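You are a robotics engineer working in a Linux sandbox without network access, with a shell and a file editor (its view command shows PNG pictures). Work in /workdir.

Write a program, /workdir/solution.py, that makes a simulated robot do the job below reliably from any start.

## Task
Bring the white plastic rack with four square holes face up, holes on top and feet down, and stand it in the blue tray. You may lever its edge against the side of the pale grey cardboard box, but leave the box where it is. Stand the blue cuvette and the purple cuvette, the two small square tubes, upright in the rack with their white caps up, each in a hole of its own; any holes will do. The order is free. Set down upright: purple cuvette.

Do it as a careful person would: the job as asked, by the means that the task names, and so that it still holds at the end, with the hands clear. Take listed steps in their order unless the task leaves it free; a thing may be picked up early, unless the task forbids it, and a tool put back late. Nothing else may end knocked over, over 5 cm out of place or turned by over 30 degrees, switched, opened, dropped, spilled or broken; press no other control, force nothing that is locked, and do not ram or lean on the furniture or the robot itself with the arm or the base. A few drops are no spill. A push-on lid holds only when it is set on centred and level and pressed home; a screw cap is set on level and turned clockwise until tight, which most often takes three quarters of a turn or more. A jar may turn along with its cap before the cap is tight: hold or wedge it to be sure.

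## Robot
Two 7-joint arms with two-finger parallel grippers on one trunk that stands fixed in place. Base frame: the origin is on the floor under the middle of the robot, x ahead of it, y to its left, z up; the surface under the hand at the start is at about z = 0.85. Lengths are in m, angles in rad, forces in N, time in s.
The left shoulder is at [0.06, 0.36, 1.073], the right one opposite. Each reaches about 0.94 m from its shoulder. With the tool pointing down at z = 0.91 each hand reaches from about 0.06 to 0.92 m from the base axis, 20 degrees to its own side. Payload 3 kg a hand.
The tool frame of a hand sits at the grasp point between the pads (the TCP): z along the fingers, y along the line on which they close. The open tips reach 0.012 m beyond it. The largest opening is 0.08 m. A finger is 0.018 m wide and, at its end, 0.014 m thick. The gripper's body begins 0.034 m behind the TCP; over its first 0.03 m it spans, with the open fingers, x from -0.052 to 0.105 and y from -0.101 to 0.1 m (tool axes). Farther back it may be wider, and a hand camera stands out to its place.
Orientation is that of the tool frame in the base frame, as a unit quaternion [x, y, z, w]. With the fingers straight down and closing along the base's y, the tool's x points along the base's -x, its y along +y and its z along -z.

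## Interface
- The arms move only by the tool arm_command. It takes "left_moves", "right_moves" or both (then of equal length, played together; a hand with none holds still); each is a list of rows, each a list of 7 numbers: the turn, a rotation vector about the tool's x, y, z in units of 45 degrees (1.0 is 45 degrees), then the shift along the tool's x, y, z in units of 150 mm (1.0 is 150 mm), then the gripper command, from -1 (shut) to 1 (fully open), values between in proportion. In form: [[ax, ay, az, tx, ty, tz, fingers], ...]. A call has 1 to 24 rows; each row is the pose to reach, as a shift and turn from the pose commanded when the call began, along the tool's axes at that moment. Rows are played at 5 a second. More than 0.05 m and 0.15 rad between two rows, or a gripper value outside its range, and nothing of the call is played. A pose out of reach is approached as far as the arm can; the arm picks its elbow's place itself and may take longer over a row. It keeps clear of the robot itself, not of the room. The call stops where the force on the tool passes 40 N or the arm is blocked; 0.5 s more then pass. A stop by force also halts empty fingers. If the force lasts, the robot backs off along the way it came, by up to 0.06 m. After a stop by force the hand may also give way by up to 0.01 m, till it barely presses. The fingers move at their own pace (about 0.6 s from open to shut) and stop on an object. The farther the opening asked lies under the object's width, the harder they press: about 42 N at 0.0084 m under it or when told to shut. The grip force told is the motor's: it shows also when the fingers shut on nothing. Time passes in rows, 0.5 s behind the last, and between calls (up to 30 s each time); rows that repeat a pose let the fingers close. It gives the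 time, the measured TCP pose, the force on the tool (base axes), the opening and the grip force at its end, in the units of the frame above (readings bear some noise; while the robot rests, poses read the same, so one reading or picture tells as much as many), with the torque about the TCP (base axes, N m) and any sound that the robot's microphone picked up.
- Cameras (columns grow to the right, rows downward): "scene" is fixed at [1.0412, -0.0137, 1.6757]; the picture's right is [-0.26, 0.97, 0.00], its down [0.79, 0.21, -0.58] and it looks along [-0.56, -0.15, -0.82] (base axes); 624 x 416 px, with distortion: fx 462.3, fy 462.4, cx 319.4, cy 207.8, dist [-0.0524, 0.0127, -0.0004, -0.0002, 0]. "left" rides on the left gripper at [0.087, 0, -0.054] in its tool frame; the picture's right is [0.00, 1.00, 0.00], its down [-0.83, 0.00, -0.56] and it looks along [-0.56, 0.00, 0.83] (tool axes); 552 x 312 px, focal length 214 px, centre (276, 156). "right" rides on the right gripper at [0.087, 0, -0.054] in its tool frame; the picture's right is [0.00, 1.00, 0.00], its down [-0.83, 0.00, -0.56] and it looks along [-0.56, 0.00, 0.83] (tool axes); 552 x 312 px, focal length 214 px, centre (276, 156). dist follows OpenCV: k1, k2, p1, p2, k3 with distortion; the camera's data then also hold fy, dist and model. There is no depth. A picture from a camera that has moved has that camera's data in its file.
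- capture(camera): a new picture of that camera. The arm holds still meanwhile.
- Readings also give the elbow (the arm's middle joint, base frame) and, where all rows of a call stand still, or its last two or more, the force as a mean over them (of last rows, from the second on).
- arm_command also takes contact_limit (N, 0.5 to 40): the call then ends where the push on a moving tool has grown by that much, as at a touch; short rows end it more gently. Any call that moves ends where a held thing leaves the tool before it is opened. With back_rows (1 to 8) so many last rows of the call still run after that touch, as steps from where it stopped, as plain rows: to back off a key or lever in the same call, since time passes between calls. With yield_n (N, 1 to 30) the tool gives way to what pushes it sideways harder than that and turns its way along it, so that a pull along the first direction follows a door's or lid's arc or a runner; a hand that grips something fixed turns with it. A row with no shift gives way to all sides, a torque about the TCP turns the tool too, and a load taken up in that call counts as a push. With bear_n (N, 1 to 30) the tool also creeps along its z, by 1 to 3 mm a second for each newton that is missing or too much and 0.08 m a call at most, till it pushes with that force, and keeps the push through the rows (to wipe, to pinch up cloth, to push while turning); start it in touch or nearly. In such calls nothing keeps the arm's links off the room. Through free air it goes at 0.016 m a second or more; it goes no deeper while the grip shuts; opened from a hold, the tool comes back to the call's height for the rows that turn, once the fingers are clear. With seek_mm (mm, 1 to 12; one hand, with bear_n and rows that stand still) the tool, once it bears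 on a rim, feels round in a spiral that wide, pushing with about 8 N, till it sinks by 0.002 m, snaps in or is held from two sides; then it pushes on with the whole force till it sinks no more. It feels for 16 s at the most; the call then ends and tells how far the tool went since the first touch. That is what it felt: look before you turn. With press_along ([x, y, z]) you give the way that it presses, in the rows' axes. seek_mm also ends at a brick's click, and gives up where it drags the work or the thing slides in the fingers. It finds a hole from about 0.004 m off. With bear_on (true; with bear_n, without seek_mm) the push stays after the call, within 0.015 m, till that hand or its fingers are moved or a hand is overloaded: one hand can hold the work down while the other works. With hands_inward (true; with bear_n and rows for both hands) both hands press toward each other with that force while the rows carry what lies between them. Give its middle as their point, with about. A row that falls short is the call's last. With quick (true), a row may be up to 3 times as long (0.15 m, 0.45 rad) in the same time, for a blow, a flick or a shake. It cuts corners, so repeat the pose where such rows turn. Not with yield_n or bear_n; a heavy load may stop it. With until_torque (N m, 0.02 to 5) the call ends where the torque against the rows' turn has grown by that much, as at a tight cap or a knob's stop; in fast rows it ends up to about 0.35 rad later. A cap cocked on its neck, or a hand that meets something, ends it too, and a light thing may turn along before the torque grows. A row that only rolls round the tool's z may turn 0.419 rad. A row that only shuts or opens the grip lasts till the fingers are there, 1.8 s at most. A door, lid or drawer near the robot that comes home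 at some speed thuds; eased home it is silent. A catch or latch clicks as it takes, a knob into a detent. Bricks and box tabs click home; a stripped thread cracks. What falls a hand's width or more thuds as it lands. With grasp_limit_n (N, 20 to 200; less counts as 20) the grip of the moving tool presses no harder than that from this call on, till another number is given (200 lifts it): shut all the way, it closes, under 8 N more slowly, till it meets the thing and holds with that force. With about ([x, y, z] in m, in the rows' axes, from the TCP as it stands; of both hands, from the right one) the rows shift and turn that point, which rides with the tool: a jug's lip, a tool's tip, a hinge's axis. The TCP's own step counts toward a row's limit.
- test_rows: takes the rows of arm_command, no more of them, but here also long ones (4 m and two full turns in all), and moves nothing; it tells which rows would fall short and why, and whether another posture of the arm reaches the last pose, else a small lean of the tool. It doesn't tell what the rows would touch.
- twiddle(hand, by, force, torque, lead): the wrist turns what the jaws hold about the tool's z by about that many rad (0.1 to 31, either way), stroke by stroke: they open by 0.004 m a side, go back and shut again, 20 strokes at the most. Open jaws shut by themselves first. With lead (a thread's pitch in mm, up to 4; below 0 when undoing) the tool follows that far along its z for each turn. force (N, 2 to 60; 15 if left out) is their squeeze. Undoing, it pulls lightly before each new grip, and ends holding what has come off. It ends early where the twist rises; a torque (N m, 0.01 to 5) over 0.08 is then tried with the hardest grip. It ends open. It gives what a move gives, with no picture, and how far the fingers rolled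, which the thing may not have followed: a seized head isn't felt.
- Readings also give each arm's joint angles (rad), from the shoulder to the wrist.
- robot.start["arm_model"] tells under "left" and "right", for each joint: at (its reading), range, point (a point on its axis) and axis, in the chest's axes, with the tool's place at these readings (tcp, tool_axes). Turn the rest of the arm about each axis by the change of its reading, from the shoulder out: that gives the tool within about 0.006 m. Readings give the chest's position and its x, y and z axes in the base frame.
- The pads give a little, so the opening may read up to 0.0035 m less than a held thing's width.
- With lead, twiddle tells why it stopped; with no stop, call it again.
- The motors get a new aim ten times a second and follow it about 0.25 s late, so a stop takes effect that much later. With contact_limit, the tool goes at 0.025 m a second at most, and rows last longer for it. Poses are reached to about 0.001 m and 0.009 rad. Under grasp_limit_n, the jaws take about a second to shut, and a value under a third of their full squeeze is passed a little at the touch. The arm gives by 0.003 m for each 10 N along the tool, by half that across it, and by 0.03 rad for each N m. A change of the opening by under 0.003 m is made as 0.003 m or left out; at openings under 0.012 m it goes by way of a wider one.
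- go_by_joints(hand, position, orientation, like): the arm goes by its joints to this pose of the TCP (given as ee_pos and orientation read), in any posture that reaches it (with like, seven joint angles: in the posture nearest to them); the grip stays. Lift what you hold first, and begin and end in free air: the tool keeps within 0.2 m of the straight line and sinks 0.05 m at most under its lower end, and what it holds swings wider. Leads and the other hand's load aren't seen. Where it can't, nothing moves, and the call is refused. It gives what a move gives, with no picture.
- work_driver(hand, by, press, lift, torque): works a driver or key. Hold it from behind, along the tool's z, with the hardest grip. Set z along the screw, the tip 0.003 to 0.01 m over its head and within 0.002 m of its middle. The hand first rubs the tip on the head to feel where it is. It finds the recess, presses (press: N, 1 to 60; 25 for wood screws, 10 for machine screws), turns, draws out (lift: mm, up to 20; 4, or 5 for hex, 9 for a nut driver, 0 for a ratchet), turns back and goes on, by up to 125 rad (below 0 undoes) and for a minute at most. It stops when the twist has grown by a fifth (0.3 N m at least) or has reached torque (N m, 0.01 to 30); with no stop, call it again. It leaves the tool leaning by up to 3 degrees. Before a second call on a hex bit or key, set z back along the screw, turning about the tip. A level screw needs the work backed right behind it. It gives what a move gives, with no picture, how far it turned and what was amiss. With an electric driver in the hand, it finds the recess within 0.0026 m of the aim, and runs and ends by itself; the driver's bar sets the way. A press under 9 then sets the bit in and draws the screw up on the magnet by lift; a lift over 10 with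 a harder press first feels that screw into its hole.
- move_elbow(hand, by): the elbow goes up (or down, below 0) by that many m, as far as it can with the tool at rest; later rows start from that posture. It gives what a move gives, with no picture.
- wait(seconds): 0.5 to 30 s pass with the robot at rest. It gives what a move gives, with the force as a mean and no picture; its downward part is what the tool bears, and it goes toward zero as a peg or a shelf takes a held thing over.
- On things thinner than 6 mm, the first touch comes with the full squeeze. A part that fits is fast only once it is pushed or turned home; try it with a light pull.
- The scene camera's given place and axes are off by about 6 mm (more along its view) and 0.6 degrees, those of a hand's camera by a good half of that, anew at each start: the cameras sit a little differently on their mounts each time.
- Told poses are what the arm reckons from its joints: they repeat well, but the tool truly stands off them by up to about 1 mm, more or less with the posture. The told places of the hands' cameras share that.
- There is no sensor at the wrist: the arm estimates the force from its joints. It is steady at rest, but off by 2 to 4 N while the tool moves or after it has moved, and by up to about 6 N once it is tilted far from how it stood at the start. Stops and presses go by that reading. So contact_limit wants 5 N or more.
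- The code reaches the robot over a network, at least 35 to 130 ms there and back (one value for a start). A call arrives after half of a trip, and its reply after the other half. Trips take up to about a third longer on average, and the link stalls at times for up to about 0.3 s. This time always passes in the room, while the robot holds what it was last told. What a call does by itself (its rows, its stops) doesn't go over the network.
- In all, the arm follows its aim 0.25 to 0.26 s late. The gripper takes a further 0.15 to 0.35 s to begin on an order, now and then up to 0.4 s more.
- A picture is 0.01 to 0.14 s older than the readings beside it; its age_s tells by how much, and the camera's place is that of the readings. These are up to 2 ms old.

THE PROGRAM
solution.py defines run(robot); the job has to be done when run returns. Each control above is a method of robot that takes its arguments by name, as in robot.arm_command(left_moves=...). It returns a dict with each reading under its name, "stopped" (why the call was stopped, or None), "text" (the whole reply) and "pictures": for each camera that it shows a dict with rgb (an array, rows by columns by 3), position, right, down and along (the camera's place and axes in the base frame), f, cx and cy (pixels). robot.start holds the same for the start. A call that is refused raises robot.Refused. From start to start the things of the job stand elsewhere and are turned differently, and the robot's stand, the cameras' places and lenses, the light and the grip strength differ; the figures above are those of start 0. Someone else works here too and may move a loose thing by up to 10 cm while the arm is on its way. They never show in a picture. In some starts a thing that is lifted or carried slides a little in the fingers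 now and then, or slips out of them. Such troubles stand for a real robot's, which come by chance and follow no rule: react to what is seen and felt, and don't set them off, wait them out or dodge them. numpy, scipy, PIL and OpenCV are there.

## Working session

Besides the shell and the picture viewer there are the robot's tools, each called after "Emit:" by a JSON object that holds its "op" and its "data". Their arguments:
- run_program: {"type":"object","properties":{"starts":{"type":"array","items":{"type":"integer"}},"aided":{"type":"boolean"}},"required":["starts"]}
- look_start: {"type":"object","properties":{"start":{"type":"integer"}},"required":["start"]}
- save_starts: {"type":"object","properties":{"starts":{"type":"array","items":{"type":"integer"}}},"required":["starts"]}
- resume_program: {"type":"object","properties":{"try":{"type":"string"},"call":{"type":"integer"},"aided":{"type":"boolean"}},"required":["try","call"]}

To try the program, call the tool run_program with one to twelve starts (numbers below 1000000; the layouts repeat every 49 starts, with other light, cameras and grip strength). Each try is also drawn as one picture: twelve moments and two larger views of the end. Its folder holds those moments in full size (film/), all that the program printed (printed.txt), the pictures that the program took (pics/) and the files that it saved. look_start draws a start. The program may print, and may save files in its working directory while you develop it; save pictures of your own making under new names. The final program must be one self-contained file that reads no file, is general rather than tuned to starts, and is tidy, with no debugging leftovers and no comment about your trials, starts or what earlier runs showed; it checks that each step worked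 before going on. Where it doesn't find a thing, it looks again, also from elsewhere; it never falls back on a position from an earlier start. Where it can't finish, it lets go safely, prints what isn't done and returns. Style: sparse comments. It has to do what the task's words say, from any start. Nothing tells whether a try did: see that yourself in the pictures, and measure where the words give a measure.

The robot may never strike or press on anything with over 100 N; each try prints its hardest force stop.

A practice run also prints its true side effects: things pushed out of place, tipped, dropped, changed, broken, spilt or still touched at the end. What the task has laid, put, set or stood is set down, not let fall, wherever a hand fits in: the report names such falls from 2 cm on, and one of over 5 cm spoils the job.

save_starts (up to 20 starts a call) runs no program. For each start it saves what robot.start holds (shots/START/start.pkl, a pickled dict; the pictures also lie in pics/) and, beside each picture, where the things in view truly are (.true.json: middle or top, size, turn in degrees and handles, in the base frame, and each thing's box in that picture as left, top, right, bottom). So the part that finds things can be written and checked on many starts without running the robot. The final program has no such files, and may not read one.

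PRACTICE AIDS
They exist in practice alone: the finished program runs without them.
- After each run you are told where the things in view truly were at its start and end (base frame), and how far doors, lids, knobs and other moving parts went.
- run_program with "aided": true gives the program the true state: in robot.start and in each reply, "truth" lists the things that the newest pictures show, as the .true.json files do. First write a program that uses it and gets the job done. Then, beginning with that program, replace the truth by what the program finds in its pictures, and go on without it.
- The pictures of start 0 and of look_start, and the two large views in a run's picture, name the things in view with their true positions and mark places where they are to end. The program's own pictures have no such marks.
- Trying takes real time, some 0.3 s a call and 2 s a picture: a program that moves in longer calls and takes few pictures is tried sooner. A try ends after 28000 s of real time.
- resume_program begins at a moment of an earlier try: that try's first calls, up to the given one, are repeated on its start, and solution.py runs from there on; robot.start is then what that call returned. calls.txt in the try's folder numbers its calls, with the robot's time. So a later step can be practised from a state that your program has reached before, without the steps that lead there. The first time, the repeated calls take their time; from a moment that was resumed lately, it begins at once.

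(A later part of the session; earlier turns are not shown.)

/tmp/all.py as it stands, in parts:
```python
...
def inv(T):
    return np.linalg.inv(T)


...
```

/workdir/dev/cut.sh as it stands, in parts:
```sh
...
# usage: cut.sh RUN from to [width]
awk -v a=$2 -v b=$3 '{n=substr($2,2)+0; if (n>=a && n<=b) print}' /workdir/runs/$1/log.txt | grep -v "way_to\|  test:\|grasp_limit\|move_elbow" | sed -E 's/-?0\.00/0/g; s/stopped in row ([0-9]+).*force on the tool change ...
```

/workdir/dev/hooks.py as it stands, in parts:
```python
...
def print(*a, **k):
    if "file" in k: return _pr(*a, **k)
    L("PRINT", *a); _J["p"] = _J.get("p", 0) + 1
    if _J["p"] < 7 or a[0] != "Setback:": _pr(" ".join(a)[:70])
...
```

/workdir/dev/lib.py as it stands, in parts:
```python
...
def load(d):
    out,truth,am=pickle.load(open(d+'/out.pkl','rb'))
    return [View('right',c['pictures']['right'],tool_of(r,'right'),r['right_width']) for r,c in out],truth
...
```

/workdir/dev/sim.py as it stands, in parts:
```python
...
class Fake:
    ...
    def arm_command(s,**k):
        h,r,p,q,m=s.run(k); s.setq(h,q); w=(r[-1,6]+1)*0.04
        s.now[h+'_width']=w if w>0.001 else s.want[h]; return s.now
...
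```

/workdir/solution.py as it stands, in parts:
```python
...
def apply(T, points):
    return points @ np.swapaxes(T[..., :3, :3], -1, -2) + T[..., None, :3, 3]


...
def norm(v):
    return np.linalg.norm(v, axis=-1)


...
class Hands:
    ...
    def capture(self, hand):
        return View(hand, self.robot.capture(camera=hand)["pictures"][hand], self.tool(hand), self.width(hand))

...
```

View /tmp/a.png

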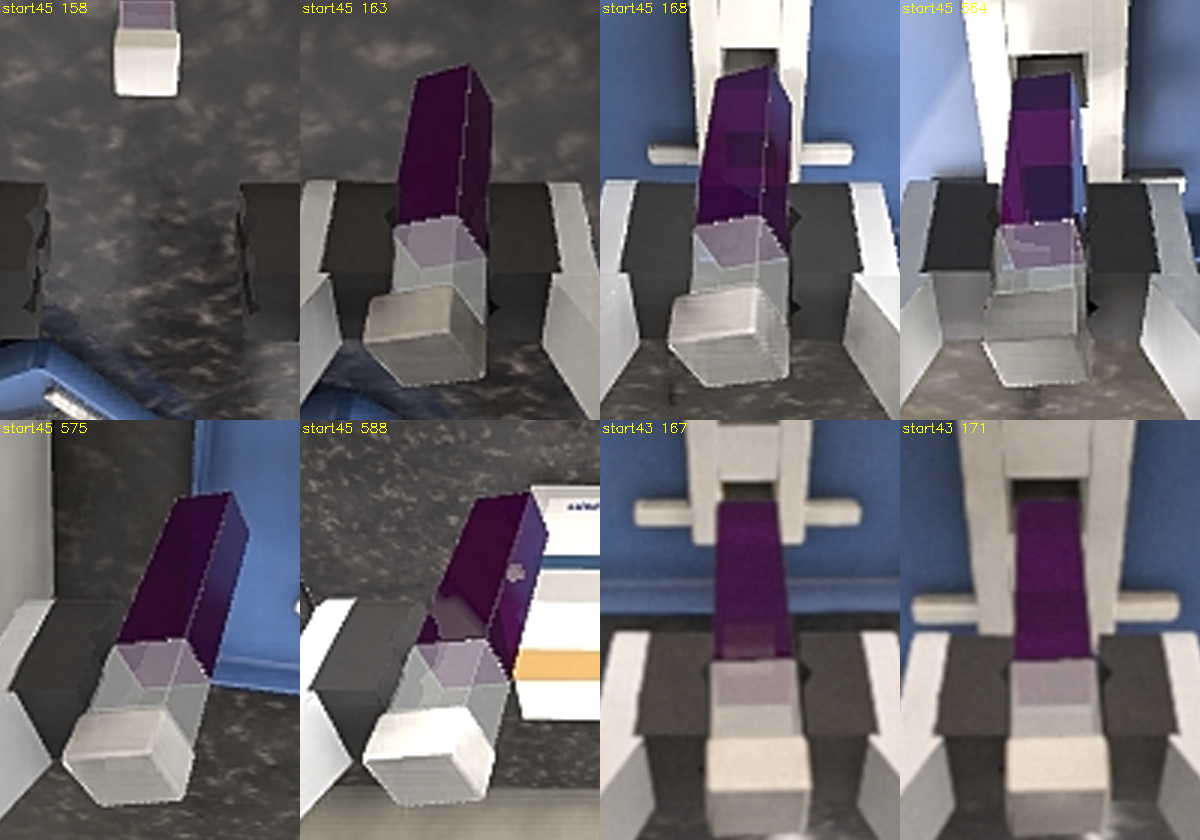

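```bash
cd /workdir && awk '{n=substr($2,2)+0; if (n>=96 && n<=200) print}' runs/016_start34/log.txt | grep -v "way_to\|  test:\|move_elbow" | sed -E 's/-?0\.00/0/g; s/stopped in row ([0-9]+).*force on the tool changed.*/touch \1/; s/ +/ /g; s/arm_command //' | cut -c1-210 | head -70; grep -n "PRINT\|leant" runs/016_start34/log.txt | cut -c1-330
```

```text
 139.7 c096 refit blue d[ 0.2 0.6 -0. ] r[-0. 0. 0.7] q0.87/52 ERR[-0.1 -0.4 -0. ] tilt0 
 139.7 c097 plan_pick right blue at (520.9 -129.4 876.0|x 0 0 1.00 z 0.49 0.87 0) tool (520.9 -129.4 890.0|x -0.87 0.49 0 z 0 0 -1.00) grip (0.0 0.0 14.0|x 0 0 -1.00 z 0 1.00 0) open 0.031 
 141.3 c099 right {} z1.0148 e1.38 w0.0311 0.1 [2.1, -0.3, 1.7] ['stops so far: 1']
 145.1 c100 right {} z0.9459 e1.38 w0.0311 0.2 [3.2, -2.0, 1.2] ['stops so far: 1']
 146.6 c101 refit blue d[ 0.5 -1.4 0.1] r[-0. 0.1 0.7] q0.85/52 ERR[ 0.4 -1.8 0.1] tilt0 
 146.6 c102 right {} z0.9445 e1.38 w0.0311 0.1 [1.6, -1.4, 0.8] ['stops so far: 1']
 147.5 c103 right {'contact_limit': 9} z0.8902 e1.37 w0.0311 0.1 [0.9, -0.8, 0.9] ['stops so far: 1']
 150.3 c104 right {'grasp_limit_n': 28} z0.8901 e1.37 w0.0146 29.8 [1.0, -0.6, 0.6] ['stops so far: 1']
 152.1 c105 right {} z0.9253 e1.38 w0.0148 30.0 [-0.2, -1.3, 1.1] ['stops so far: 1']
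 153.6 c106 in_hand blue (15.7 -0.6 7.2|x 0.30 -0.01 -0.95 z 0 1.00 0) d[15.2 -0.6 -6.8] r[ -0.3 -17.1 -0.2] q0.64/37 ERR[-11.6 5.2 6.2] tilt4 
 153.6 c107 plan_place right bench (520.7 -130.0 876.0|x 0 0 1.00 z 0.50 0.87 0) tool (535.8 -138.1 913.2|x -0.82 0.48 0.30 z -0.26 0.14 -0.95) top 0.925 
 153.6 c108 right {} z0.9133 e1.36 w0.0148 30.8 [1.9, -2.1, 2.3] ['stops so far: 1']
 155.7 c109 in_hand blue (15.8 -0.7 6.9|x 0.29 -0.01 -0.96 z 0 1.00 -0.01) d[ 0.1 -0.1 -0.2] r[-0. 0.3 -0. ] q0.58/38 ERR[-9.7 4.6 9.3] tilt18 
 155.7 c110 right {'contact_limit': 9} z0.9014 e1.35 w0.0148 29.9 [3.0, -1.9, 2.1] ['stops so far: 1']
 157.5 c111 right {} z0.9005 e1.35 w0.0151 30.1 [3.2, -2.3, 1.8] ['stops so far: 1']
 158.2 c112 right {} z0.9006 e1.36 w0.0151 30.0 [3.3, -2.5, 2.1] ['stops so far: 1']
 159.0 c113 in_hand blue (15.6 -1.1 6.5|x 0.29 -0.01 -0.96 z 0 1.00 -0.01) d[-0.2 -0.3 -0.4] r[-0. 0.1 -0. ] q0.56/39 ERR[-9.6 4.3 9.9] tilt18 
 159.0 c114 right {'contact_limit': 6} z0.8890 e1.35 w0.0151 29.9 [1.1, -2.2, 2.7] ['stops so far: 1', "touch 13
 162.8 c114 lower 11.0 
 162.8 c115 right {} z0.8890 e1.35 w0.0190 0.1 [1.0, -2.2, 2.7] ['stops so far: 1']
 164.5 c116 right {} z0.8890 e1.35 w0.0510 0.0 [1.0, -2.2, 2.7] ['stops so far: 1']
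 166.3 c117 right {} z0.9421 e1.36 w0.0510 0.0 [0.1, -0.1, 0.3] ['stops so far: 1']
 167.8 c118 refit blue d[-0.6 -0.6 -0. ] r[ 0. -0. -0.] q0/52 ERR[-15.9 28.4 -54. ] tilt17 
 167.8 c118 seek blue 1v (582.6 -189.8 869.3|x 0.46 -0.32 0.83 z -0.70 0.45 0.56) q0.44/52 ERR[ 46.6 -30.8 -60.7] tilt17 
 167.8 c118 PRINT Setback: the blue is not seen where it was
 167.8 c119 right {} z0.9800 e1.37 w0.0510 0.1 [1.9, 0.1, 0.8] ['stops so far: 1']
 169.7 c121 right {} z0.9805 e1.40 w0.0801 0.0 [0.9, -2.3, 2.5] ['stops so far: 1']
 171.8 c124 right {} z0.9801 e1.40 w0.0801 0.1 [1.4, -0.9, -0.6] ['stops so far: 1']
 174.3 c127 right {} z0.9795 e1.38 w0.0801 0.1 [1.2, 1.4, 0.8] ['stops so far: 1']
 176.9 c128 seek blue 3v (460.4 141.3 871.6|x -0.48 -0.80 0.36 z 0.03 0.40 0.92) q0.49/133 ERR[-132.6 299.3 -94.4] tilt3 
 176.9 c128 identify 3v missing ['blue'] box:0.89/64 tray:0.91/197 purple:0.91/172 ERR[ 0.6 -0.1 0.4] tilt89 rack:0.72/312 ERR[ 0.5 -1.3 -0.4] tilt0 undone ['purple', 'blue'] [1.1s]
 176.9 c130 right {} z1.2002 e1.40 w0.0801 0.0 [1.4, -0.9, -0.2] ['stops so far: 1']
 182.6 c133 right {} z1.2006 e1.39 w0.0801 0.2 [3.8, -1.3, 0.4] ['stops so far: 1']
 184.8 c136 right {} z1.1684 e1.39 w0.0801 0.0 [2.5, 0.3, 0.8] ['stops so far: 1']
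 189.4 c137 right {} z1.1698 e1.39 w0.0801 0.0 [3.3, -1.1, 0.2] ['stops so far: 1']
 190.1 c140 right {} z1.1690 e1.30 w0.0801 0.1 [0.4, -0.6, 1.1] ['stops so far: 1']
 193.1 c141 seek blue 4v (371.5 96.2 853.7|x 0.02 0.98 -0.18 z 0.66 0.12 0.74) q0.58/54 ERR[-381.5 237.2 -302.3] tilt2 [1.2s]
 193.1 c141 identify 4v missing ['blue'] box:0.91/365 tray:0.88/261 purple:0.84/232 ERR[ 0.7 -0.4 0.3] tilt89 rack:0.76/422 ERR[ 0.6 -0.8 -0.3] tilt0 undone ['purple', 'blue'] [1.4s]
 193.1 c143 right {} z1.0067 e1.39 w0.0801 0.1 [1.8, -0.9, 2.0] ['stops so far: 1']
 198.7 c144 right {} z0.9801 e1.39 w0.0801 0.0 [2.8, 0.4, 0.1] ['stops so far: 1']
 199.8 c147 right {} z0.9808 e1.39 w0.0801 0.0 [1.5, -1.3, 1.1] ['stops so far: 1']
 202.4 c150 right {} z0.9801 e1.37 w0.0801 0.1 [1.7, -1.3, 2.9] ['stops so far: 1']
 204.8 c153 right {} z0.9800 e1.35 w0.0801 0.1 [1.4, -0.9, 2.5] ['stops so far: 1']
 207.8 c156 right {} z1.1001 e1.38 w0.0801 0.0 [1.6, -1.2, 1.6] ['stops so far: 1']
 213.2 c157 right {} z0.9802 e1.37 w0.0801 0.1 [1.5, 1.3, 1.9] ['stops so far: 1']
 216.4 c158 seek blue 5v (464.9 121.8 883.7|x -0.20 0.54 -0.82 z -0.11 0.82 0.56) q0.25/225 ERR[ 97.9 37.8 -83.3] tilt2 [1.4s]
 216.4 c158 identify 5v missing ['blue'] box:0.92/34 tray:0.91/480 purple:0/0 ERR[ 0.7 -0.4 0.3] tilt89 rack:0.81/650 ERR[-0.2 -0.8 -0.6] tilt0 undone ['purple', 'blue'] [1.6s]
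 216.4 c160 right {} z1.0570 e1.39 w0.0801 0.2 [3.8, 1.3, 0.0] ['stops so far: 1']
 223.2 c161 right {} z1.0646 e1.39 w0.0801 0.1 [2.1, -1.3, 1.9] ['stops so far: 1']
 224.2 c162 right {} z1.0800 e1.38 w0.0801 0.0 [1.5, -0.3, 1.3] ['stops so far: 1']
 225.5 c165 right {} z1.0789 e1.40 w0.0801 0.0 [3.6, 0.3, 1.4] ['stops so far: 1']
 228.3 c168 right {} z1.1006 e1.40 w0.0801 0.0 [2.0, -0.1, -0.6] ['stops so far: 1']
 231.9 c171 right {} z1.0790 e1.39 w0.0801 0.0 [2.3, 0.3, -0.2] ['stops so far: 1']
 234.7 c172 right {} z1.0798 e1.40 w0.0801 0.1 [2.0, 0.2, 1.2] ['stops so far: 1']
 235.5 c173 seek blue 4v (820.8 -524.6 860.5|x 0.91 0.01 -0.42 z 0.32 -0.67 0.67) q0.56/52 ERR[ 407.8 -393.6 -206.5] tilt1 [1.1s]
 235.5 c173 identify 4v missing ['blue'] box:0.93/233 tray:0.94/281 purple:0.91/232 ERR[ 0.8 -0.5 0.4] tilt89 rack:0.83/380 ERR[ 0.6 -1.1 -0.4] tilt0 undone ['purple', 'blue'] [1.3s]
 235.5 c175 right {} z1.1178 e1.26 w0.0801 0.0 [0.8, 0.1, 1.7] ['stops so far: 1']
 240.8 c176 right {} z1.1197 e1.26 w0.0801 0.0 [-0.3, 1.1, 3.1] ['stops so far: 1']
 241.6 c179 right {} z1.1009 e1.37 w0.0801 0.1 [0.8, -0.1, 2.9] ['stops so far: 1']
 244.3 c180 seek blue 2v (902.3 -112.7 890.2|x 0.15 0.30 0.94 z 0.16 -0.95 0.27) q0.46/60 ERR[ 214.3 338.3 -197.8] tilt1 
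 244.3 c180 identify 2v missing ['blue'] box:0.94/171 tray:0.70/16 purple:0.89/60 ERR[ 1.1 -0.8 0.4] tilt89 rack:0/0 ERR[ 0.6 -1.1 -0.4] tilt0 undone ['purple', 'blue'] 
 244.3 c181 plan_pick right purple at (481.1 -244.8 856.4|x -0.04 1.00 0 z 0 0 1.00) tool (480.2 -222.8 865.9|x -0.03 0.91 -0.42 z 0.02 -0.42 -0.91) grip (-16.0 -0.0 18.0|x 0.91 0 -0.42 z -0.42 0 -0.91) open 0.
 244.3 c182 right {} z0.9835 e1.38 w0.0305 0.0 [2.7, -0.5, 1.5] ['stops so far: 1']
 249.8 c183 right {} z0.9156 e1.36 w0.0305 0.1 [2.8, -2.2, 0.2] ['stops so far: 1']
 250.9 c184 refit purple d[-0.6 -0.4 0.1] r[ 0. -0. 0.6] q0.39/52 ERR[ 0.5 -1.3 0.5] tilt89 
 250.9 c184 seek purple 1v (444.5 119.0 882.4|x 0 0 1.00 z 0.02 1.00 0) q0/0 ERR[-35.5 363. 26.4] tilt89 
 250.9 c184 PRINT Setback: the purple is not seen where it was
 250.9 c185 right {} z0.9515 e1.35 w0.0305 0.2 [4.1, 1.3, -0.5] ['stops so far: 1']
 252.7 c186 right {} z0.9601 e1.35 w0.0305 0.0 [4.7, -0.5, -0.6] ['stops so far: 1']
 253.5 c188 right {} z0.9811 e1.39 w0.0801 0.0 [2.3, -0.5, 1.8] ['stops so far: 1']
35:  82.6 c057 PRINT Setback: the hand falls short of its goal
43:  98.2 c070    arm_command right {} z0.9363 e1.07 w0.0123 30.1 [1.7, -0.8, 1.6] ['the right forearm leant on something, up to 37 N', 'stops so far: 1', 'stopped in row 14 (right hand): the arm was blocked (forearm on something outside); the commanded pose is now the measured one']
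44: 102.2 c070 PRINT Setback: the arm was stopped: stopped in row 14 (right hand): the arm was blocked (forearm on something outside); the commanded pose is now the measured one
45: 102.2 c071    arm_command right {} z0.9599 e1.09 w0.0123 30.3 [1.2, -1.7, 0.7] ['the right forearm leant on something, up to 11 N', 'stops so far: 1']
94: 167.8 c118 PRINT Setback: the blue is not seen where it was
138: 250.9 c184 PRINT Setback: the purple is not seen where it was
183: 338.8 c251 PRINT Setback: the hand met something on its way
229: 426.6 c320 PRINT Setback: the hand met something on its way
273: 509.4 c385 PRINT Setback: the purple is not seen where it was
400: 680.4 c520 PRINT Setback: the purple does not go into its hole
486: 802.1 c609 PRINT Done: the rack stands in the tray with both cuvettes in it.
```

```bash
cd /workdir && cat dev/probe.py; cat dev/build.sh; OMP_NUM_THREADS=1 python3 - <<'E'
import pickle,glob,numpy as np
np.set_printoptions(precision=2,suppress=True)
rows=[]
for f in sorted(glob.glob('runs/0*/dump.pkl')):
    if f<'runs/008': continue
    try: d=pickle.load(open(f,'rb'))[0]
    except Exception as e: continue
    prev=None
    for x in d:
        h=x['held'].get(x['hand'])
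        cur=h[0] if h else None
        if cur in('purple','blue') and prev!=cur:
            g=h[1]
            c=np.array([[sx*.009,0,z,1] for sx in(-1,1) for z in(-.005,.012)])
            reach=(np.linalg.inv(g)@c.T)[0].max()*1000
            rows.append((round(reach),round(x['width']*1000,1),abs(g[2,0])>0.98))
        prev=cur
from collections import defaultdict
D=defaultdict(list)
for r,w,a in rows: D[(r,a)].append(w)
for k in sorted(D): print(k,sorted(D[k]))
E
awk '{n=substr($2,2)+0; if (n>=131 && n<=160) print}' runs/011_start38/log.txt | grep -v "way_to\|  test:\|move_elbow" | sed -E 's/-?0\.00/0/g; s/stopped in row ([0-9]+).*force on the tool changed.*/touch \1/; s/ +/ /g; s/arm_command //' | cut -c1-180 | head -20
```

```text
import numpy as np
def run(robot):
    def show(tag,o):
        c=robot.capture(camera="right")
        print(tag,o.get("t"),o.get("right_ee_pos"),o.get("right_width"),o.get("right_ft_force"),o.get("stopped"),[(t["name"][:6],np.round(t["centre"],4).tolist(),t["tilt"]) for t in c.get("truth",[]) if "cuvette" in t["name"]])
    show("start",robot.start)
    g=0.031/0.04-1
    show("open",robot.arm_command(right_moves=[[0,0,0,0,0,0,g]]*4))
    for k in range(3):
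        show("up",robot.arm_command(right_moves=[[0,0,0,0,0,-0.011/0.15*(i+1),g] for i in range(2)]))
    show("wait",robot.wait(seconds=3))
cd /workdir; if [ "$1" = final ]; then cat parts/*.py > solution.py; else cat parts/*.py dev/hooks.py > solution.py; fi; python3 -m py_compile solution.py
(-4, np.False_) [11.2]
(-3, np.False_) [11.6]
(0, np.False_) [51.3]
(9, np.False_) [11.6]
(18, np.True_) [12.0, 12.0, 12.1, 13.0, 13.0]
(19, np.True_) [11.9, 11.9, 11.9, 11.9, 11.9, 11.9, 12.0, 12.0, 12.0, 12.0, 12.0, 12.0, 12.0, 12.0, 12.0, 12.0, 12.0, 12.0, 12.0, 12.0, 12.0, 12.0, 12.0, 12.0, 12.1, 12.1, 12.1, 12.1, 12.1, 12.1, 12.2, 12.6, 12.7, 12.9, 12.9, 12.9, 12.9, 12.9, 12.9, 13.0, 13.0, 13.0, 13.0, 13.0, 13.0, 13.0, 13.0, 13.0, 13.0, 13.0, 13.0, 13.0, 13.0, 13.1, 13.1, 13.1, 13.1, 13.1, 13.1, 13.1, 14.1, 14.8]
(20, np.True_) [12.9, 13.0, 13.0, 13.0, 13.0, 13.1, 13.1]
(21, np.False_) [13.1]
(21, np.True_) [12.0, 13.1]
(22, np.False_) [13.0]
(26, np.False_) [12.2, 12.2, 12.4]
(27, np.False_) [12.4, 12.5]
(27, np.True_) [12.2, 12.2, 12.2, 12.2, 12.2, 12.2, 12.2, 12.2, 12.3, 12.3, 13.0, 13.0]
(28, np.True_) [12.2, 12.3, 12.3, 13.0]
(29, np.False_) [12.3, 12.4]
(30, np.False_) [12.3, 12.3]
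(31, np.False_) [12.2, 12.2, 12.2, 12.2, 12.2, 12.2, 12.2, 12.2, 12.2, 12.2, 12.2, 12.2, 12.2, 12.2, 12.2, 12.2, 12.2, 12.3, 12.3, 12.3, 12.3, 12.3, 12.3, 12.3, 12.4, 12.4, 12.4, 12.5, 12.5]
(32, np.False_) [12.2, 12.2, 12.2, 12.2, 12.2, 12.2, 12.2, 12.2, 12.2, 12.2, 12.2, 12.2, 12.2, 12.2, 12.2, 12.2, 12.2, 12.2, 12.2, 12.2, 12.3, 12.3, 12.3, 12.3, 12.3, 12.3, 12.3, 12.4, 12.4, 12.4, 12.4, 12.4, 12.5, 12.5]
(33, np.False_) [11.9, 12.1, 12.2, 12.2, 12.2, 12.2, 12.2, 12.2, 12.2, 12.2, 12.2, 12.3, 12.3, 12.3, 12.3, 12.3, 12.3, 12.3, 12.3, 12.4, 12.4, 12.4, 12.4, 12.5, 12.5, 12.5]
(34, np.False_) [12.2, 12.2, 12.5]
 176.0 c131 in_hand blue (0.2 0.3 13.6|x -0.01 0 -1.00 z -1.00 0 0.01) d[-0.3 0.3 -0.5] r[-0. 1.1 0. ] q0.91/32 ERR[ 0.5 -0. 0.1] tilt0 
 176.0 c132 plan_place right hole (645.7 -108.3 883.6|x 0 0 1.00 z 0.17 0.99 0) tool (646.0 -108.4 957.2|x -0.17 -0.99 -0.01 z 0 0.01 -1.00) top 0.957 
 179.6 c134 in_hand blue (1.2 0.6 13.2|x -0.03 0 -1.00 z -1.00 0 0.03) d[ 1.1 0.3 -0.4] r[-0.1 0.9 0. ] q0.82/32 ERR[-0.4 -1.5 1.1] tilt1 
 179.6 c134 refit rack d[-0.8 0.2 -0.3] r[ 0.1 -0. -0. ] q0.84/65 ERR[-0.7 -0.8 0.2] tilt0 
 179.6 c135 right {'contact_limit': 9} z0.9192 e1.31 w0.0130 28.8 [0.6, 0.7, 1.9] []
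 183.2 c138 in_hand blue (0.4 0.6 13.7|x -0.02 0 -1.00 z -1.00 0 0.02) d[-0.8 0. 0.5] r[-0.1 -0.3 -0. ] q0.87/30 ERR[-0.8 -0.2 0.6] tilt2 
 183.2 c138 refit rack d[ 0.1 0.4 -0.4] r[ 0.1 -0. -0. ] q0.78/42 ERR[-0.6 -0.4 -0.2] tilt0 
 184.9 c141 right {'contact_limit': 6} z0.8974 e1.30 w0.0130 28.9 [-1.8, -0.2, 2.3] ["touch 20
 189.5 c141 lower 1.0 
 200.3 c152 identify 3v missing [] box:0.97/98 tray:0.99/293 purple:0.92/120 ERR[-0.7 -0.5 0.2] tilt89 rack:0.89/354 ERR[-0.7 0.2 -0.4] tilt0 blue:0.82/110 ERR[-0.5 0.1 -0.4] tilt0
 200.3 c153 plan_pick right purple at (579.3 -244.5 856.2|x 0 1.00 0 z 0 0 1.00) NONE 
 205.9 c157 go_by_joints right {} z1.2206 e1.37 w0.0796 0.1 [-1.7, 0.7, -1.0] []
 211.4 c158 plan_pick right purple at (579.3 -244.5 856.2|x 0 1.00 0 z 0 0 1.00) tool (579.4 -223.2 865.1|x 0 0.97 -0.26 z 0 -0.26 -0.97) grip (-18.3 -0.0 14.1|x 0.97 0 -0.26 z -0.
 215.8 c160 refit purple d[ 0.7 0.8 -0.1] r[ 0. -0. 0.7] q0.71/52 ERR[-0. 0.3 0. ] tilt89 
```

```bash
cd /workdir && cat > dev/probe2.py <<'E'
import numpy as np
from collections import Counter
def run(robot):
    rng=np.random.default_rng(1)
    g=lambda w:w/0.04-1
    def move(t=(0,0,0),r=(0,0,0),w=0.031,n=2,**k):
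        return robot.arm_command(right_moves=[[*(np.array(r)/45),*(np.array(t)/150),g(w)]]*n,**k)
    def truth():
        c=robot.capture(camera="right")
        return [(np.round(t["centre"],4).tolist(),t["tilt"],t.get("turn")) for t in c.get("truth",[]) if "purple" in t["name"]]
    print(truth())
    z=14;y=0;a=0
    for h in HEIGHTS:
        move((0,0,z-h)); z=h; ws=[]
        for k in range(COUNT):
            dy=-np.sign(y+1e-9)*rng.uniform(0,2); da=-np.sign(a+1e-9)*rng.uniform(0,4); y+=dy; a+=da
            move((0,dy,0),(0,0,da))
            o=move(w=0,n=4,grasp_limit_n=28); ws.append(round(o["right_width"]*1000,1))
            move(w=o["right_width"]+0.004,n=4); o2=move(n=4)
            if ws[-1]>13.4 or ws[-1]<11: print("odd",h,k,ws[-1],dy,da,truth(),o2["right_ee_pos"],o2["t"])
            if ws[-1]<11: return
        print(h,sorted(Counter(ws).items()),truth(),o2["right_ee_pos"])
HEIGHTS=(9,14);COUNT=70
E
cp dev/probe2.py solution.py
```

```text
(no output)
```

Emit:
{"op": "resume_program", "data": {"try": "016_start45", "call": 160, "aided": true}}

```text
start 45: the program ran to its end; ended at 1108 s after 574 calls; force stops 0; side effects: none; picture: runs/017_start45/film.png
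truly, at the start (base frame, m): cuvette rack middle [0.698, -0.2, 0.923], turned 180.0 degrees; coupon tray top [0.782, 0.009, 0.854], turned -176.0 degrees; blue cuvette middle [0.51, -0.124, 0.856], turned -180.0 degrees; purple cuvette middle [0.53, -0.244, 0.856], turned -180.0 degrees
truly, at the end (base frame, m): cuvette rack middle [0.768, 0.008, 0.864], turned 4.0 degrees; coupon tray top [0.782, 0.008, 0.854], turned -176.0 degrees; blue cuvette middle [0.717, 0.004, 0.883], turned -86.0 degrees; purple cuvette middle [0.533, -0.224, 0.876], turned 150.0 degrees; box of spare lamps middle [0.801, -0.2, 0.91], turned -90.0 degrees; blue specimen tray middle [0.782, 0.008, 0.858], turned -176.0 degrees; corner counter second cupboard door middle [0.434, -0.166, 0.459], turned to 0.0 degrees (shut 0.0, open 105.0)
truly, parts that move: prism spectrometer telescope turns from 0 (shut) to 70 (open) degrees: 0 at the start, 0 to 0 on the way, 0 at the end; corner counter second cupboard door turns from 0 (shut) to 105 (open) degrees: 0 at the start, 0 to 0 on the way, 0 at the end
[([0.541, -0.219, 0.876], 0, None)]
odd 9 28 15.6 -1.7104539485741403 -3.4451339847106737 [([0.539, -0.223, 0.876], 0, None)] [0.5424, -0.2197, 0.8851] 427.4
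odd 9 29 15.3 1.753074192833161 1.887638877435161 [([0.539, -0.223, 0.876], 0, None)] [0.5411, -0.2188, 0.8853] 433.4
odd 9 30 15.3 -0.5480967772274365 0.028367314412665046 [([0.539, -0.223, 0.876], 0, None)] [0.5413, -0.2192, 0.8855] 439.4
odd 9 37 15.9 -1.1790041241680962 -0.0979627099734528 [([0.538, -0.223, 0.876], 0, None)] [0.5419, -0.2195, 0.8854] 484.6
odd 9 38 16.2 1.3469197743058778 -3.67635447853529 [([0.538, -0.224, 0.876], 0, None)] [0.5406, -0.2187, 0.8851] 490.8
odd 9 39 15.9 -1.6536506591134421 3.542081066839787 [([0.539, -0.225, 0.876], 0, None)] [0.5426, -0.22, 0.8853] 497.1
odd 9 40 15.9 1.3207107610410467 -0.9822090689727103 [([0.538, -0.224, 0.876], 0, None)] [0.5413, -0.2192, 0.8853] 503.3
odd 9 41 15.9 -1.5370339977925087 -0.846698970430042 [([0.539, -0.224, 0.876], 0, None)] [0.5424, -0.2201, 0.8853] 509.8
odd 9 42 15.6 1.6625496693289223 0.250871690283073 [([0.538, -0.224, 0.876], 0, None)] [0.5412, -0.219, 0.8854] 516.2
9 [(12.0, 61), (15.3, 2), (15.6, 2), (15.9, 4), (16.2, 1)] [([0.537, -0.227, 0.876], 0, None)] [0.5415, -0.2192, 0.885]
14 [(11.7, 10), (12.0, 52), (12.3, 3), (12.6, 1), (12.9, 3), (13.2, 1)] [([0.533, -0.224, 0.876], 0, None)] [0.5395, -0.2184, 0.8896]
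```

```bash
cd /workdir && cat > dev/probe3.py <<'E'
import numpy as np
from scipy.spatial.transform import Rotation
def run(robot):
    g=lambda w:w/0.04-1
    S={"o":robot.start}
    def move(t=(0,0,0),r=(0,0,0),w=0.031,n=2,ramp=False,**k):
        S["o"]=robot.arm_command(right_moves=[[*(np.array(r)/45*((i+1)/n if ramp else 1)),*(np.array(t)/150*((i+1)/n if ramp else 1)),g(w)] for i in range(n)],**k); return S["o"]
    def show(tag):
        c=robot.capture(camera="right"); o=S["o"]; R=Rotation.from_quat(o["right_orientation"]).as_matrix()
        print(tag,o["right_width"],o["right_finger_force"],o["right_ft_force"],(o["stopped"] or "")[:18],[(np.round((t["centre"]-np.array(o["right_ee_pos"]))@R*1000).tolist(),t["centre"][2],t["tilt"]) for t in c.get("truth",[]) if NAME in t["name"]])
    show("start")
    move(w=0.018,n=4); show("open4")
    move(w=0.04,n=4); show("open40")
    move(w=0,n=4,grasp_limit_n=28); show("reshut")
    move(w=0,n=4,grasp_limit_n=200); show("hard")
    move(w=0.04,n=4); show("open40")
    move((0,0,8),w=0.04,n=8,ramp=True,contact_limit=8); show("down8")
    move((0,-5,0),w=0.04,n=3,ramp=True); show("aside")
    move((0,0,-30),w=0.04,n=4,ramp=True); show("up")
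NAME="purple cuv"
E
cp dev/probe3.py solution.py
```

```text
(no output)
```

Emit:
{"op": "resume_program", "data": {"try": "016_start45", "call": 161, "aided": true}}

```text
start 45: the program ran to its end; ended at 260 s after 17 calls; force stops 0; side effects: purple cuvette is still touched; picture: runs/018_start45/film.png
truly, at the start (base frame, m): cuvette rack middle [0.698, -0.2, 0.923], turned 180.0 degrees; coupon tray top [0.782, 0.009, 0.854], turned -176.0 degrees; blue cuvette middle [0.51, -0.124, 0.856], turned -180.0 degrees; purple cuvette middle [0.53, -0.244, 0.856], turned -180.0 degrees
truly, at the end (base frame, m): cuvette rack middle [0.768, 0.008, 0.864], turned 4.0 degrees; coupon tray top [0.782, 0.008, 0.854], turned -176.0 degrees; blue cuvette middle [0.717, 0.004, 0.883], turned -86.0 degrees; purple cuvette middle [0.556, -0.228, 0.906], turned 173.0 degrees; box of spare lamps middle [0.801, -0.2, 0.91], turned -90.0 degrees; blue specimen tray middle [0.782, 0.008, 0.858], turned -176.0 degrees
truly, parts that move: corner counter second cupboard door turns from 0 (shut) to 105 (open) degrees: 0 at the start, 0 to 0 on the way, 0 at the end
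start 0.0138 25.9 [0.7, 0.9, 1.2]  [([0.0, 0.0, 13.0], 0.877, 5)]
open4 0.018 0.0 [0.6, 1.0, 1.2]  [([-1.0, -1.0, 13.0], 0.877, 5)]
open40 0.0399 0.1 [0.6, 0.9, 1.2]  [([-0.0, -12.0, 13.0], 0.877, 5)]
reshut 0.0144 26.2 [0.6, 0.9, 1.2]  [([-1.0, 1.0, 13.0], 0.877, 4)]
hard 0.0144 25.7 [0.6, 0.9, 1.2]  [([-1.0, 1.0, 13.0], 0.877, 4)]
open40 0.0405 0.1 [0.6, 0.9, 1.2]  [([-0.0, -12.0, 13.0], 0.877, 4)]
down8 0.0405 0.3 [0.3, 0.8, 0.5] stopped in row 5 ( [([0.0, -12.0, 13.0], 0.876, 4)]
aside 0.0405 0.1 [0.0, 2.0, 0.6]  [([-0.0, -12.0, 13.0], 0.876, 3)]
up 0.0405 0.1 [0.4, 1.0, -0.5]  [([-0.0, -12.0, 13.0], 0.906, 3)]
```

```bash
cd /workdir && OMP_NUM_THREADS=1 python3 - <<'E'
import pickle, numpy as np
d,am=pickle.load(open('runs/016_start34/dump.pkl','rb'))
last=None
for x in d:
    t=x['truth'].get('blue cuvette')
    if t and 100<x['n']<470:
        p=np.round((np.linalg.inv(x['tool'])@np.r_[t['centre'],1])[:3]*1000)
        if last is None or np.linalg.norm(p-last)>3 and np.linalg.norm(np.array(t['centre'])-lc)>0.003: print(x['n'],x['width'],p,t['centre'],t['tilt'])
        last=p; lc=np.array(t['centre'])
E
cat > dev/probe2.py <<'E'
import numpy as np
from collections import Counter
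def run(robot):
    rng=np.random.default_rng(SEED)
    g=lambda w:w/0.04-1
    def move(t=(0,0,0),r=(0,0,0),w=0.031,n=2,ramp=False,**k):
        return robot.arm_command(right_moves=[[*(np.array(r)/45*((i+1)/n if ramp else 1)),*(np.array(t)/150*((i+1)/n if ramp else 1)),g(w)] for i in range(n)],**k)
    def truth(o):
        c=robot.capture(camera="right")
        return [(np.round((t["centre"]-np.array(o["right_ee_pos"]))*1000).tolist(),t["tilt"]) for t in c.get("truth",[]) if "purple cuv" in t["name"]]
    from scipy.spatial.transform import Rotation as Ro
    o=robot.start; p0=np.array(o["right_ee_pos"]); R0=Ro.from_quat(o["right_orientation"])
    for lo,hi in HEIGHTS:
        ws=[]
        for k in range(COUNT):
            h=rng.uniform(lo,hi)
            p=p0+np.r_[rng.uniform(-1,1,2)/1000,(h-14)/1000]; R=R0*Ro.from_rotvec([0,0,np.radians(-90*(k%2)+rng.uniform(-2,2))])
            Rn=Ro.from_quat(o["right_orientation"])
            move(Rn.inv().apply(p-o["right_ee_pos"])*1000,np.degrees((Rn.inv()*R).as_rotvec()),n=12,ramp=True)
            o=move(w=0,n=4,grasp_limit_n=28); ws.append(round(o["right_width"]*1000,1))
            move(w=o["right_width"]+0.004,n=4); o=move(n=4)
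            if ws[-1]>13.4 or ws[-1]<11:
                tr=truth(o); print("odd",round(h,1),k,ws[-1],tr,o["t"])
                if np.hypot(*tr[0][0][:2])>5.5: print(sorted(Counter(ws).items())); return
        print(lo,sorted(Counter(ws).items()),truth(o))
HEIGHTS=((8,10),(20,23),(13.7,14.6));COUNT=60;SEED=1
E
cp dev/probe2.py solution.py
```

```text
101 0.0311 [-0.  1. 70.] [0.521, -0.129, 0.876] 0
106 0.0148 [ 3.  0. 13.] [0.519, -0.129, 0.912] 4
118 0.051 [  2. -18.  13.] [0.536, -0.159, 0.93] 17
122 0.0801 [  3. -32.  13.] [0.461, -0.179, 0.967] 3
184 0.0305 [ 3. -8. 14.] [0.473, -0.203, 0.902] 25
189 0.0801 [  2. -32.  14.] [0.423, -0.293, 0.967] 1
250 0.0308 [ 3. -7. 14.] [0.473, -0.203, 0.903] 25
256 0.0801 [  3. -32.  14.] [0.421, -0.271, 0.966] 1
318 0.0308 [ 3. -7. 14.] [0.487, -0.196, 0.896] 45
325 0.0801 [  2. -32.  13.] [0.422, -0.271, 0.967] 0
385 0.0308 [ 2. -8. 13.] [0.465, -0.215, 0.903] 26
390 0.0798 [  3. -33.  14.] [0.415, -0.302, 0.967] 1
452 0.0311 [ 2. -7. 14.] [0.465, -0.215, 0.902] 25
458 0.0123 [ 58. -23.  21.] [0.448, -0.191, 0.856] 89
```

Emit:
{"op": "resume_program", "data": {"try": "016_start45", "call": 160, "aided": true}}

```text
start 45: the program ran to its end; ended at 757 s after 250 calls; force stops 2, the hardest at 40 N; side effects: purple cuvette is still touched; picture: runs/019_start45/film.png
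truly, at the start (base frame, m): cuvette rack middle [0.698, -0.2, 0.923], turned 180.0 degrees; coupon tray top [0.782, 0.009, 0.854], turned -176.0 degrees; blue cuvette middle [0.51, -0.124, 0.856], turned -180.0 degrees; purple cuvette middle [0.53, -0.244, 0.856], turned -180.0 degrees
truly, at the end (base frame, m): cuvette rack middle [0.768, 0.008, 0.864], turned 4.0 degrees; coupon tray top [0.782, 0.008, 0.854], turned -176.0 degrees; blue cuvette middle [0.717, 0.004, 0.883], turned -86.0 degrees; purple cuvette middle [0.538, -0.229, 0.876], turned 120.0 degrees; box of spare lamps middle [0.801, -0.2, 0.91], turned -90.0 degrees; blue specimen tray middle [0.782, 0.008, 0.858], turned -176.0 degrees
truly, parts that move: corner counter second cupboard door turns from 0 (shut) to 105 (open) degrees: 0 at the start, 0 to 0 on the way, 0 at the end
8 [(12.0, 60)] [([-1.0, -0.0, -9.0], 0)]
odd 20.8 1 16.8 [([-2.0, -9.0, -20.0], 4)] 757.2
[(12.9, 1), (16.8, 1)]
```

```bash
cd /workdir && awk '{n=substr($2,2)+0; if (n>=40 && n<=95) print}' runs/016_start34/log.txt | sed -E 's/-?0\.00/0/g; s/stopped in row ([0-9]+).*force on the tool changed.*/touch \1/; s/ +/ /g; s/arm_command //' | cut -c1-300 | head -48; OMP_NUM_THREADS=1 python3 - <<'E'
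import pickle, numpy as np
np.set_printoptions(precision=2,suppress=True,linewidth=200)
d,am=pickle.load(open('runs/016_start34/dump.pkl','rb'))
print(np.array(am['right']['range']).T)
for x in d:
    if 40<x['n']<100: print(x['n'],x['q']['right'],x['tool'][:3,3],x['tool'][:3,2])
print({k:v[:3,3] for k,v in d[12]['pose'].items()})
E
```

```text
 59.7 c041 refit rack d[ 0.8 -0.5 -0.3] r[ 0. -0. -0.2] q0.92/129 ERR[-0.1 0. -0.6] tilt0 
 59.7 c042 plan_pick right blue at (460.5 -124.7 856.0|x 0 1.00 0 z 0 0 1.00) tool (460.4 -103.4 865.1|x 0 0.97 -0.26 z 0 -0.26 -0.97) grip (-18.2 0.0 14.2|x 0.97 0 -0.26 z -0.26 0 -0.97) open 0.031 
 66.3 c045 refit purple d[-0.5 -0.3 0. ] r[ 0. 0. -1.2] q0.18/46 ERR[-0.1 -0.6 0.4] tilt89 
 66.3 c045 seek purple 1v (443.7 120.1 882.4|x 0 0 1.00 z 0.02 1.00 0) q0/0 ERR[-36.3 364.1 26.4] tilt89 
 66.3 c045 refit blue d[-0.6 -0.5 -0. ] r[ 0. -0. 0.] q0.64/52 ERR[-0.1 -1.2 0. ] tilt89 
 66.3 c045 seek blue 1v (459.8 -124.8 856.4|x -0.01 1.00 0 z 0 0 1.00) q0.65/52 ERR[-0.2 -0.8 0.4] tilt89 
 67.6 c047 right {'contact_limit': 9} z0.8658 e1.33 w0.0311 0.1 [1.3, -0.6, 0.3] []
 71.9 c050 right {'grasp_limit_n': 28} z0.8646 e1.33 w0.0123 29.8 [0.6, -1.4, 0.7] []
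 75.2 c052 in_hand blue (-18.3 -0.1 13.4|x 0.96 -0.01 -0.27 z -0.27 0 -0.96) d[-0.2 -0.1 -0.5] r[-0.1 0.5 -0.4] q0.89/25 ERR[-0.1 -1.5 -0.3] tilt89 
 75.2 c052 way_to NONE (520.9 -137.8 932.2|x 0.01 0.27 0.96 z 0 0.96 -0.27) q[-0.6 0.4 1.2 2.3 -0.8 1. -3.5] 
 75.2 c052 way_to NONE (487.0 -136.9 932.2|x 0.14 0.23 0.96 z 0.48 0.83 -0.27) q[-0.6 0.4 1.2 2.3 -0.8 1. -3.5] 
 75.2 c053 plan_place right bench (520.7 -130.0 876.0|x 0 0 1.00 z -1.00 0 0) tool (512.8 -130.3 932.2|x 0.27 -0.01 0.96 z 0.96 0 -0.27) top 0.962 
 79.8 c055 right {} z0.9641 e1.38 w0.0123 29.8 [0.6, 0.0, 1.2] ['right hand out of reach, approached as far as the arm can: row 2 (row 2: joint 6 at its end (1 is at the shoulder); short by 02 m and 0.087 rad)']
 81.1 c056 right {} z0.9640 e1.38 w0.0123 30.5 [0.3, -0.2, 1.9] ['right hand out of reach, approached as far as the arm can: row 1 (row 1: joint 6 at its end (1 is at the shoulder); short by 05 m and 0.087 rad)']
 81.9 c057 right {} z0.9648 e1.38 w0.0123 29.4 [-0.1, 0.0, 0.9] ['right hand out of reach, approached as far as the arm can: row 1 (row 1: joint 6 at its end (1 is at the shoulder); short by 05 m and 0.087 rad)']
 82.6 c057 PRINT Setback: the hand falls short of its goal
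 88.1 c060 move_elbow right {} z0.9747 e1.27 w0.0123 29.9 [1.8, 0.0, 1.6] []
 92.2 c062 in_hand blue (-18.1 -0.6 14.0|x 0.96 -0.01 -0.27 z -0.27 0 -0.96) d[ 0.2 -0.4 0.6] r[-0. -0.1 -0.2] q0.53/25 ERR[ 1.7 -0.5 -1.3] tilt74 
 95.2 c065 in_hand blue (-17.8 -0.2 14.8|x 0.96 -0.01 -0.27 z -0.27 0 -0.96) d[0.3 0.3 0.9] r[ 0. -0.1 -0.1] q0.86/25 ERR[ 1. 1.1 -1.9] tilt74 
 98.2 c068 in_hand blue (-17.9 0.4 14.5|x 0.96 -0.01 -0.27 z -0.27 0 -0.96) d[-0.1 0.6 -0.3] r[0.1 0.1 0.2] q0.35/24 ERR[-0.9 0.6 -1.5] tilt74 
 98.2 c068 identify 3v missing [] box:0.93/79 tray:0.97/166 purple:0.93/172 ERR[ 0.3 -0.2 0.5] tilt89 rack:0.80/145 ERR[ 0.8 -0.9 -0.3] tilt0 undone ['purple', 'blue'] 
 98.2 c068 way_to NONE (525.0 -121.5 932.1|x -0.15 -0.23 0.96 z -0.48 -0.83 -0.27) q[-1.4 -0.5 1.7 2.2 0.7 1. -2.5] 
 98.2 c069 plan_place right bench (550.7 -160.0 876.0|x 0 0 1.00 z -0.87 0.50 0) tool (542.2 -155.7 932.1|x 0.23 -0.15 0.96 z 0.83 -0.48 -0.27) top 0.979 
 98.2 c070 right {} z0.9363 e1.07 w0.0123 30.1 [1.7, -0.8, 1.6] ['the right forearm leant on something, up to 37 N', 'stops so far: 1', 'stopped in row 14 (right hand): the arm was blocked (forearm on something outside); the commanded pose is now the measured one']
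 102.2 c070 PRINT Setback: the arm was stopped: stopped in row 14 (right hand): the arm was blocked (forearm on something outside); the commanded pose is now the measured one
 102.2 c071 right {} z0.9599 e1.09 w0.0123 30.3 [1.2, -1.7, 0.7] ['the right forearm leant on something, up to 11 N', 'stops so far: 1']
 103.1 c073 move_elbow right {} z0.9591 e1.27 w0.0123 29.8 [2.6, -1.7, 2.1] ['stops so far: 1']
 105.9 c074 right {} z0.9777 e1.39 w0.0123 30.3 [2.0, -1.8, 1.5] ['stops so far: 1']
 111.3 c075 right {} z0.9803 e1.38 w0.0123 30.0 [3.1, -2.1, 1.5] ['stops so far: 1']
 112.4 c076 in_hand blue (-17.9 -0.4 14.6|x 0.96 -0.01 -0.27 z -0.27 0 -0.96) d[-0.1 -0.1 -0.3] r[ 0. 0.1 -0.1] q0.39/24 ERR[ 1.5 0.2 -1.3] tilt74 
 112.4 c078 right {} z0.9801 e1.39 w0.0123 30.3 [1.7, -1.9, 2.4] ['stops so far: 1']
 115.4 c079 in_hand blue (-17.8 -0.0 14.7|x 0.96 -0.01 -0.26 z -0.26 0 -0.96) d[ 0. 0.2 -0.1] r[ 0. -0.5 0. ] q0.88/24 ERR[ 0.3 1.8 -1.7] tilt74 
 115.4 c081 right {} z0.9788 e1.37 w0.0123 29.9 [5.4, -3.8, 0.3] ['stops so far: 1']
 118.5 c082 in_hand blue (-18.0 0.7 14.2|x 0.96 -0.01 -0.27 z -0.27 0 -0.96) d[-0.2 0.7 -0.5] r[0.1 0.1 0.2] q0.35/23 ERR[-1.1 0.3 -1.3] tilt74 
 118.5 c082 identify 3v missing [] box:0.96/96 tray:0.97/132 purple:0.91/172 ERR[ 0.3 -0.2 0.4] tilt89 rack:0.77/149 ERR[ 0.3 -1.1 -0.4] tilt0 undone ['purple', 'blue'] 
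 118.5 c083 plan_place right bench (520.7 -130.0 876.0|x 0 0 1.00 z 0.50 0.87 0) tool (525.2 -121.6 932.0|x -0.14 -0.22 0.96 z -0.48 -0.84 -0.26) top 1.009 
 118.5 c084 right {} z1.0096 e1.24 w0.0123 30.8 [3.2, -2.7, 0.4] ['stops so far: 1']
 123.2 c085 right {} z0.9323 e1.19 w0.0123 30.1 [2.4, -2.3, 0.4] ['stops so far: 1']
 124.8 c086 move_elbow right {} z0.9325 e1.20 w0.0123 29.6 [2.1, -1.9, 1.9] ['right hand out of reach, approached as far as the arm can: row 1', 'stops so far: 1']
 126.3 c087 in_hand blue (-17.7 -0.4 15.0|x 0.96 -0.01 -0.27 z -0.27 0 -0.96) d[ 0.1 -0.4 0.2] r[0. 0.5 0.1] q0.80/25 ERR[-0.3 -1.5 -1.5] tilt1 
 126.3 c088 right {'contact_limit': 9} z0.9195 e1.20 w0.0123 29.8 [1.1, -0.7, 1.6] ['stops so far: 1']
 127.5 c089 right {} z0.9207 e1.20 w0.0123 29.5 [1.3, -0.7, 1.4] ['stops so far: 1']
 128.3 c090 right {} z0.9196 e1.20 w0.0123 30.1 [0.9, -0.8, 1.6] ['stops so far: 1']
 129.2 c091 in_hand blue (-17.7 -0.7 14.8|x 0.96 -0.01 -0.27 z -0.27 0 -0.96) d[-0. -0.2 -0.1] r[0. 0.1 0.1] q0.80/25 ERR[-0.2 -0.9 -1.4] tilt0 
 129.2 c092 right {'contact_limit': 6} z0.8958 e1.19 w0.0123 29.6 [3.2, 1.1, 1.2] ['stops so far: 1', "touch 23
 134.6 c092 lower -1.3 
 134.6 c093 right {} z0.8958 e1.19 w0.0162 0.0 [3.2, 1.1, 0.9] ['stops so far: 1']
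 136.2 c094 right {} z0.8958 e1.19 w0.0512 0.2 [3.1, 1.1, 0.9] ['stops so far: 1']
[[-2.86 -1.73 -2.86  0.1  -2.86 -0.58 -3.65]
 [ 2.86  1.73  2.86  3.04  2.86  3.12  2.08]]
41 [ 0.18  0.34  0.68  2.12 -0.32  0.77 -0.49] [0.44 0.07 0.92] [ 0.01  0.   -1.  ]
45 [-0.61  0.42  1.29  2.29 -0.72  1.04 -3.56] [ 0.46 -0.09  0.92] [ 0.01 -0.25 -0.97]
52 [-0.6   0.43  1.24  2.32 -0.75  1.01 -3.55] [ 0.46 -0.1   0.9 ] [ 0.   -0.26 -0.96]
62 [-0.97 -1.05  1.35  2.44  1.06  1.31 -0.51] [ 0.45 -0.15  0.98] [ 0. -0. -1.]
65 [-1.11 -0.8   1.4   2.39  0.89  1.13 -1.58] [ 0.5  -0.2   0.98] [-0.  0. -1.]
68 [-1.4  -0.54  1.67  2.2   0.65  0.99 -2.47] [ 0.56 -0.18  0.98] [-0.  0. -1.]
76 [-0.79 -0.39  1.2   2.47  0.47  0.87 -0.19] [ 0.48 -0.17  0.98] [ 0. -0. -1.]
79 [-0.78 -0.13  1.07  2.4   0.14  0.81 -1.12] [ 0.52 -0.22  0.98] [ 0. -0. -1.]
82 [-0.77  0.26  1.09  2.16 -0.29  0.88 -1.86] [ 0.59 -0.2   0.98] [ 0.  0. -1.]
87 [ 0.6   0.9   0.1   1.24 -0.52  2.24 -0.35] [ 0.53 -0.12  0.93] [-0.48 -0.84 -0.26]
91 [ 0.59  0.92  0.1   1.25 -0.51  2.22 -0.35] [ 0.52 -0.12  0.92] [-0.48 -0.84 -0.27]
96 [ 0.68  1.22  0.06  0.73 -0.55  2.42 -0.46] [ 0.55 -0.08  0.91] [-0.48 -0.83 -0.27]
{'box': array([ 0.75, -0.2 ,  0.91]), 'tray': array([0.44, 0.07, 0.86]), 'purple': array([ 0.48, -0.24,  0.86]), 'rack': array([0.44, 0.07, 0.86])}
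```

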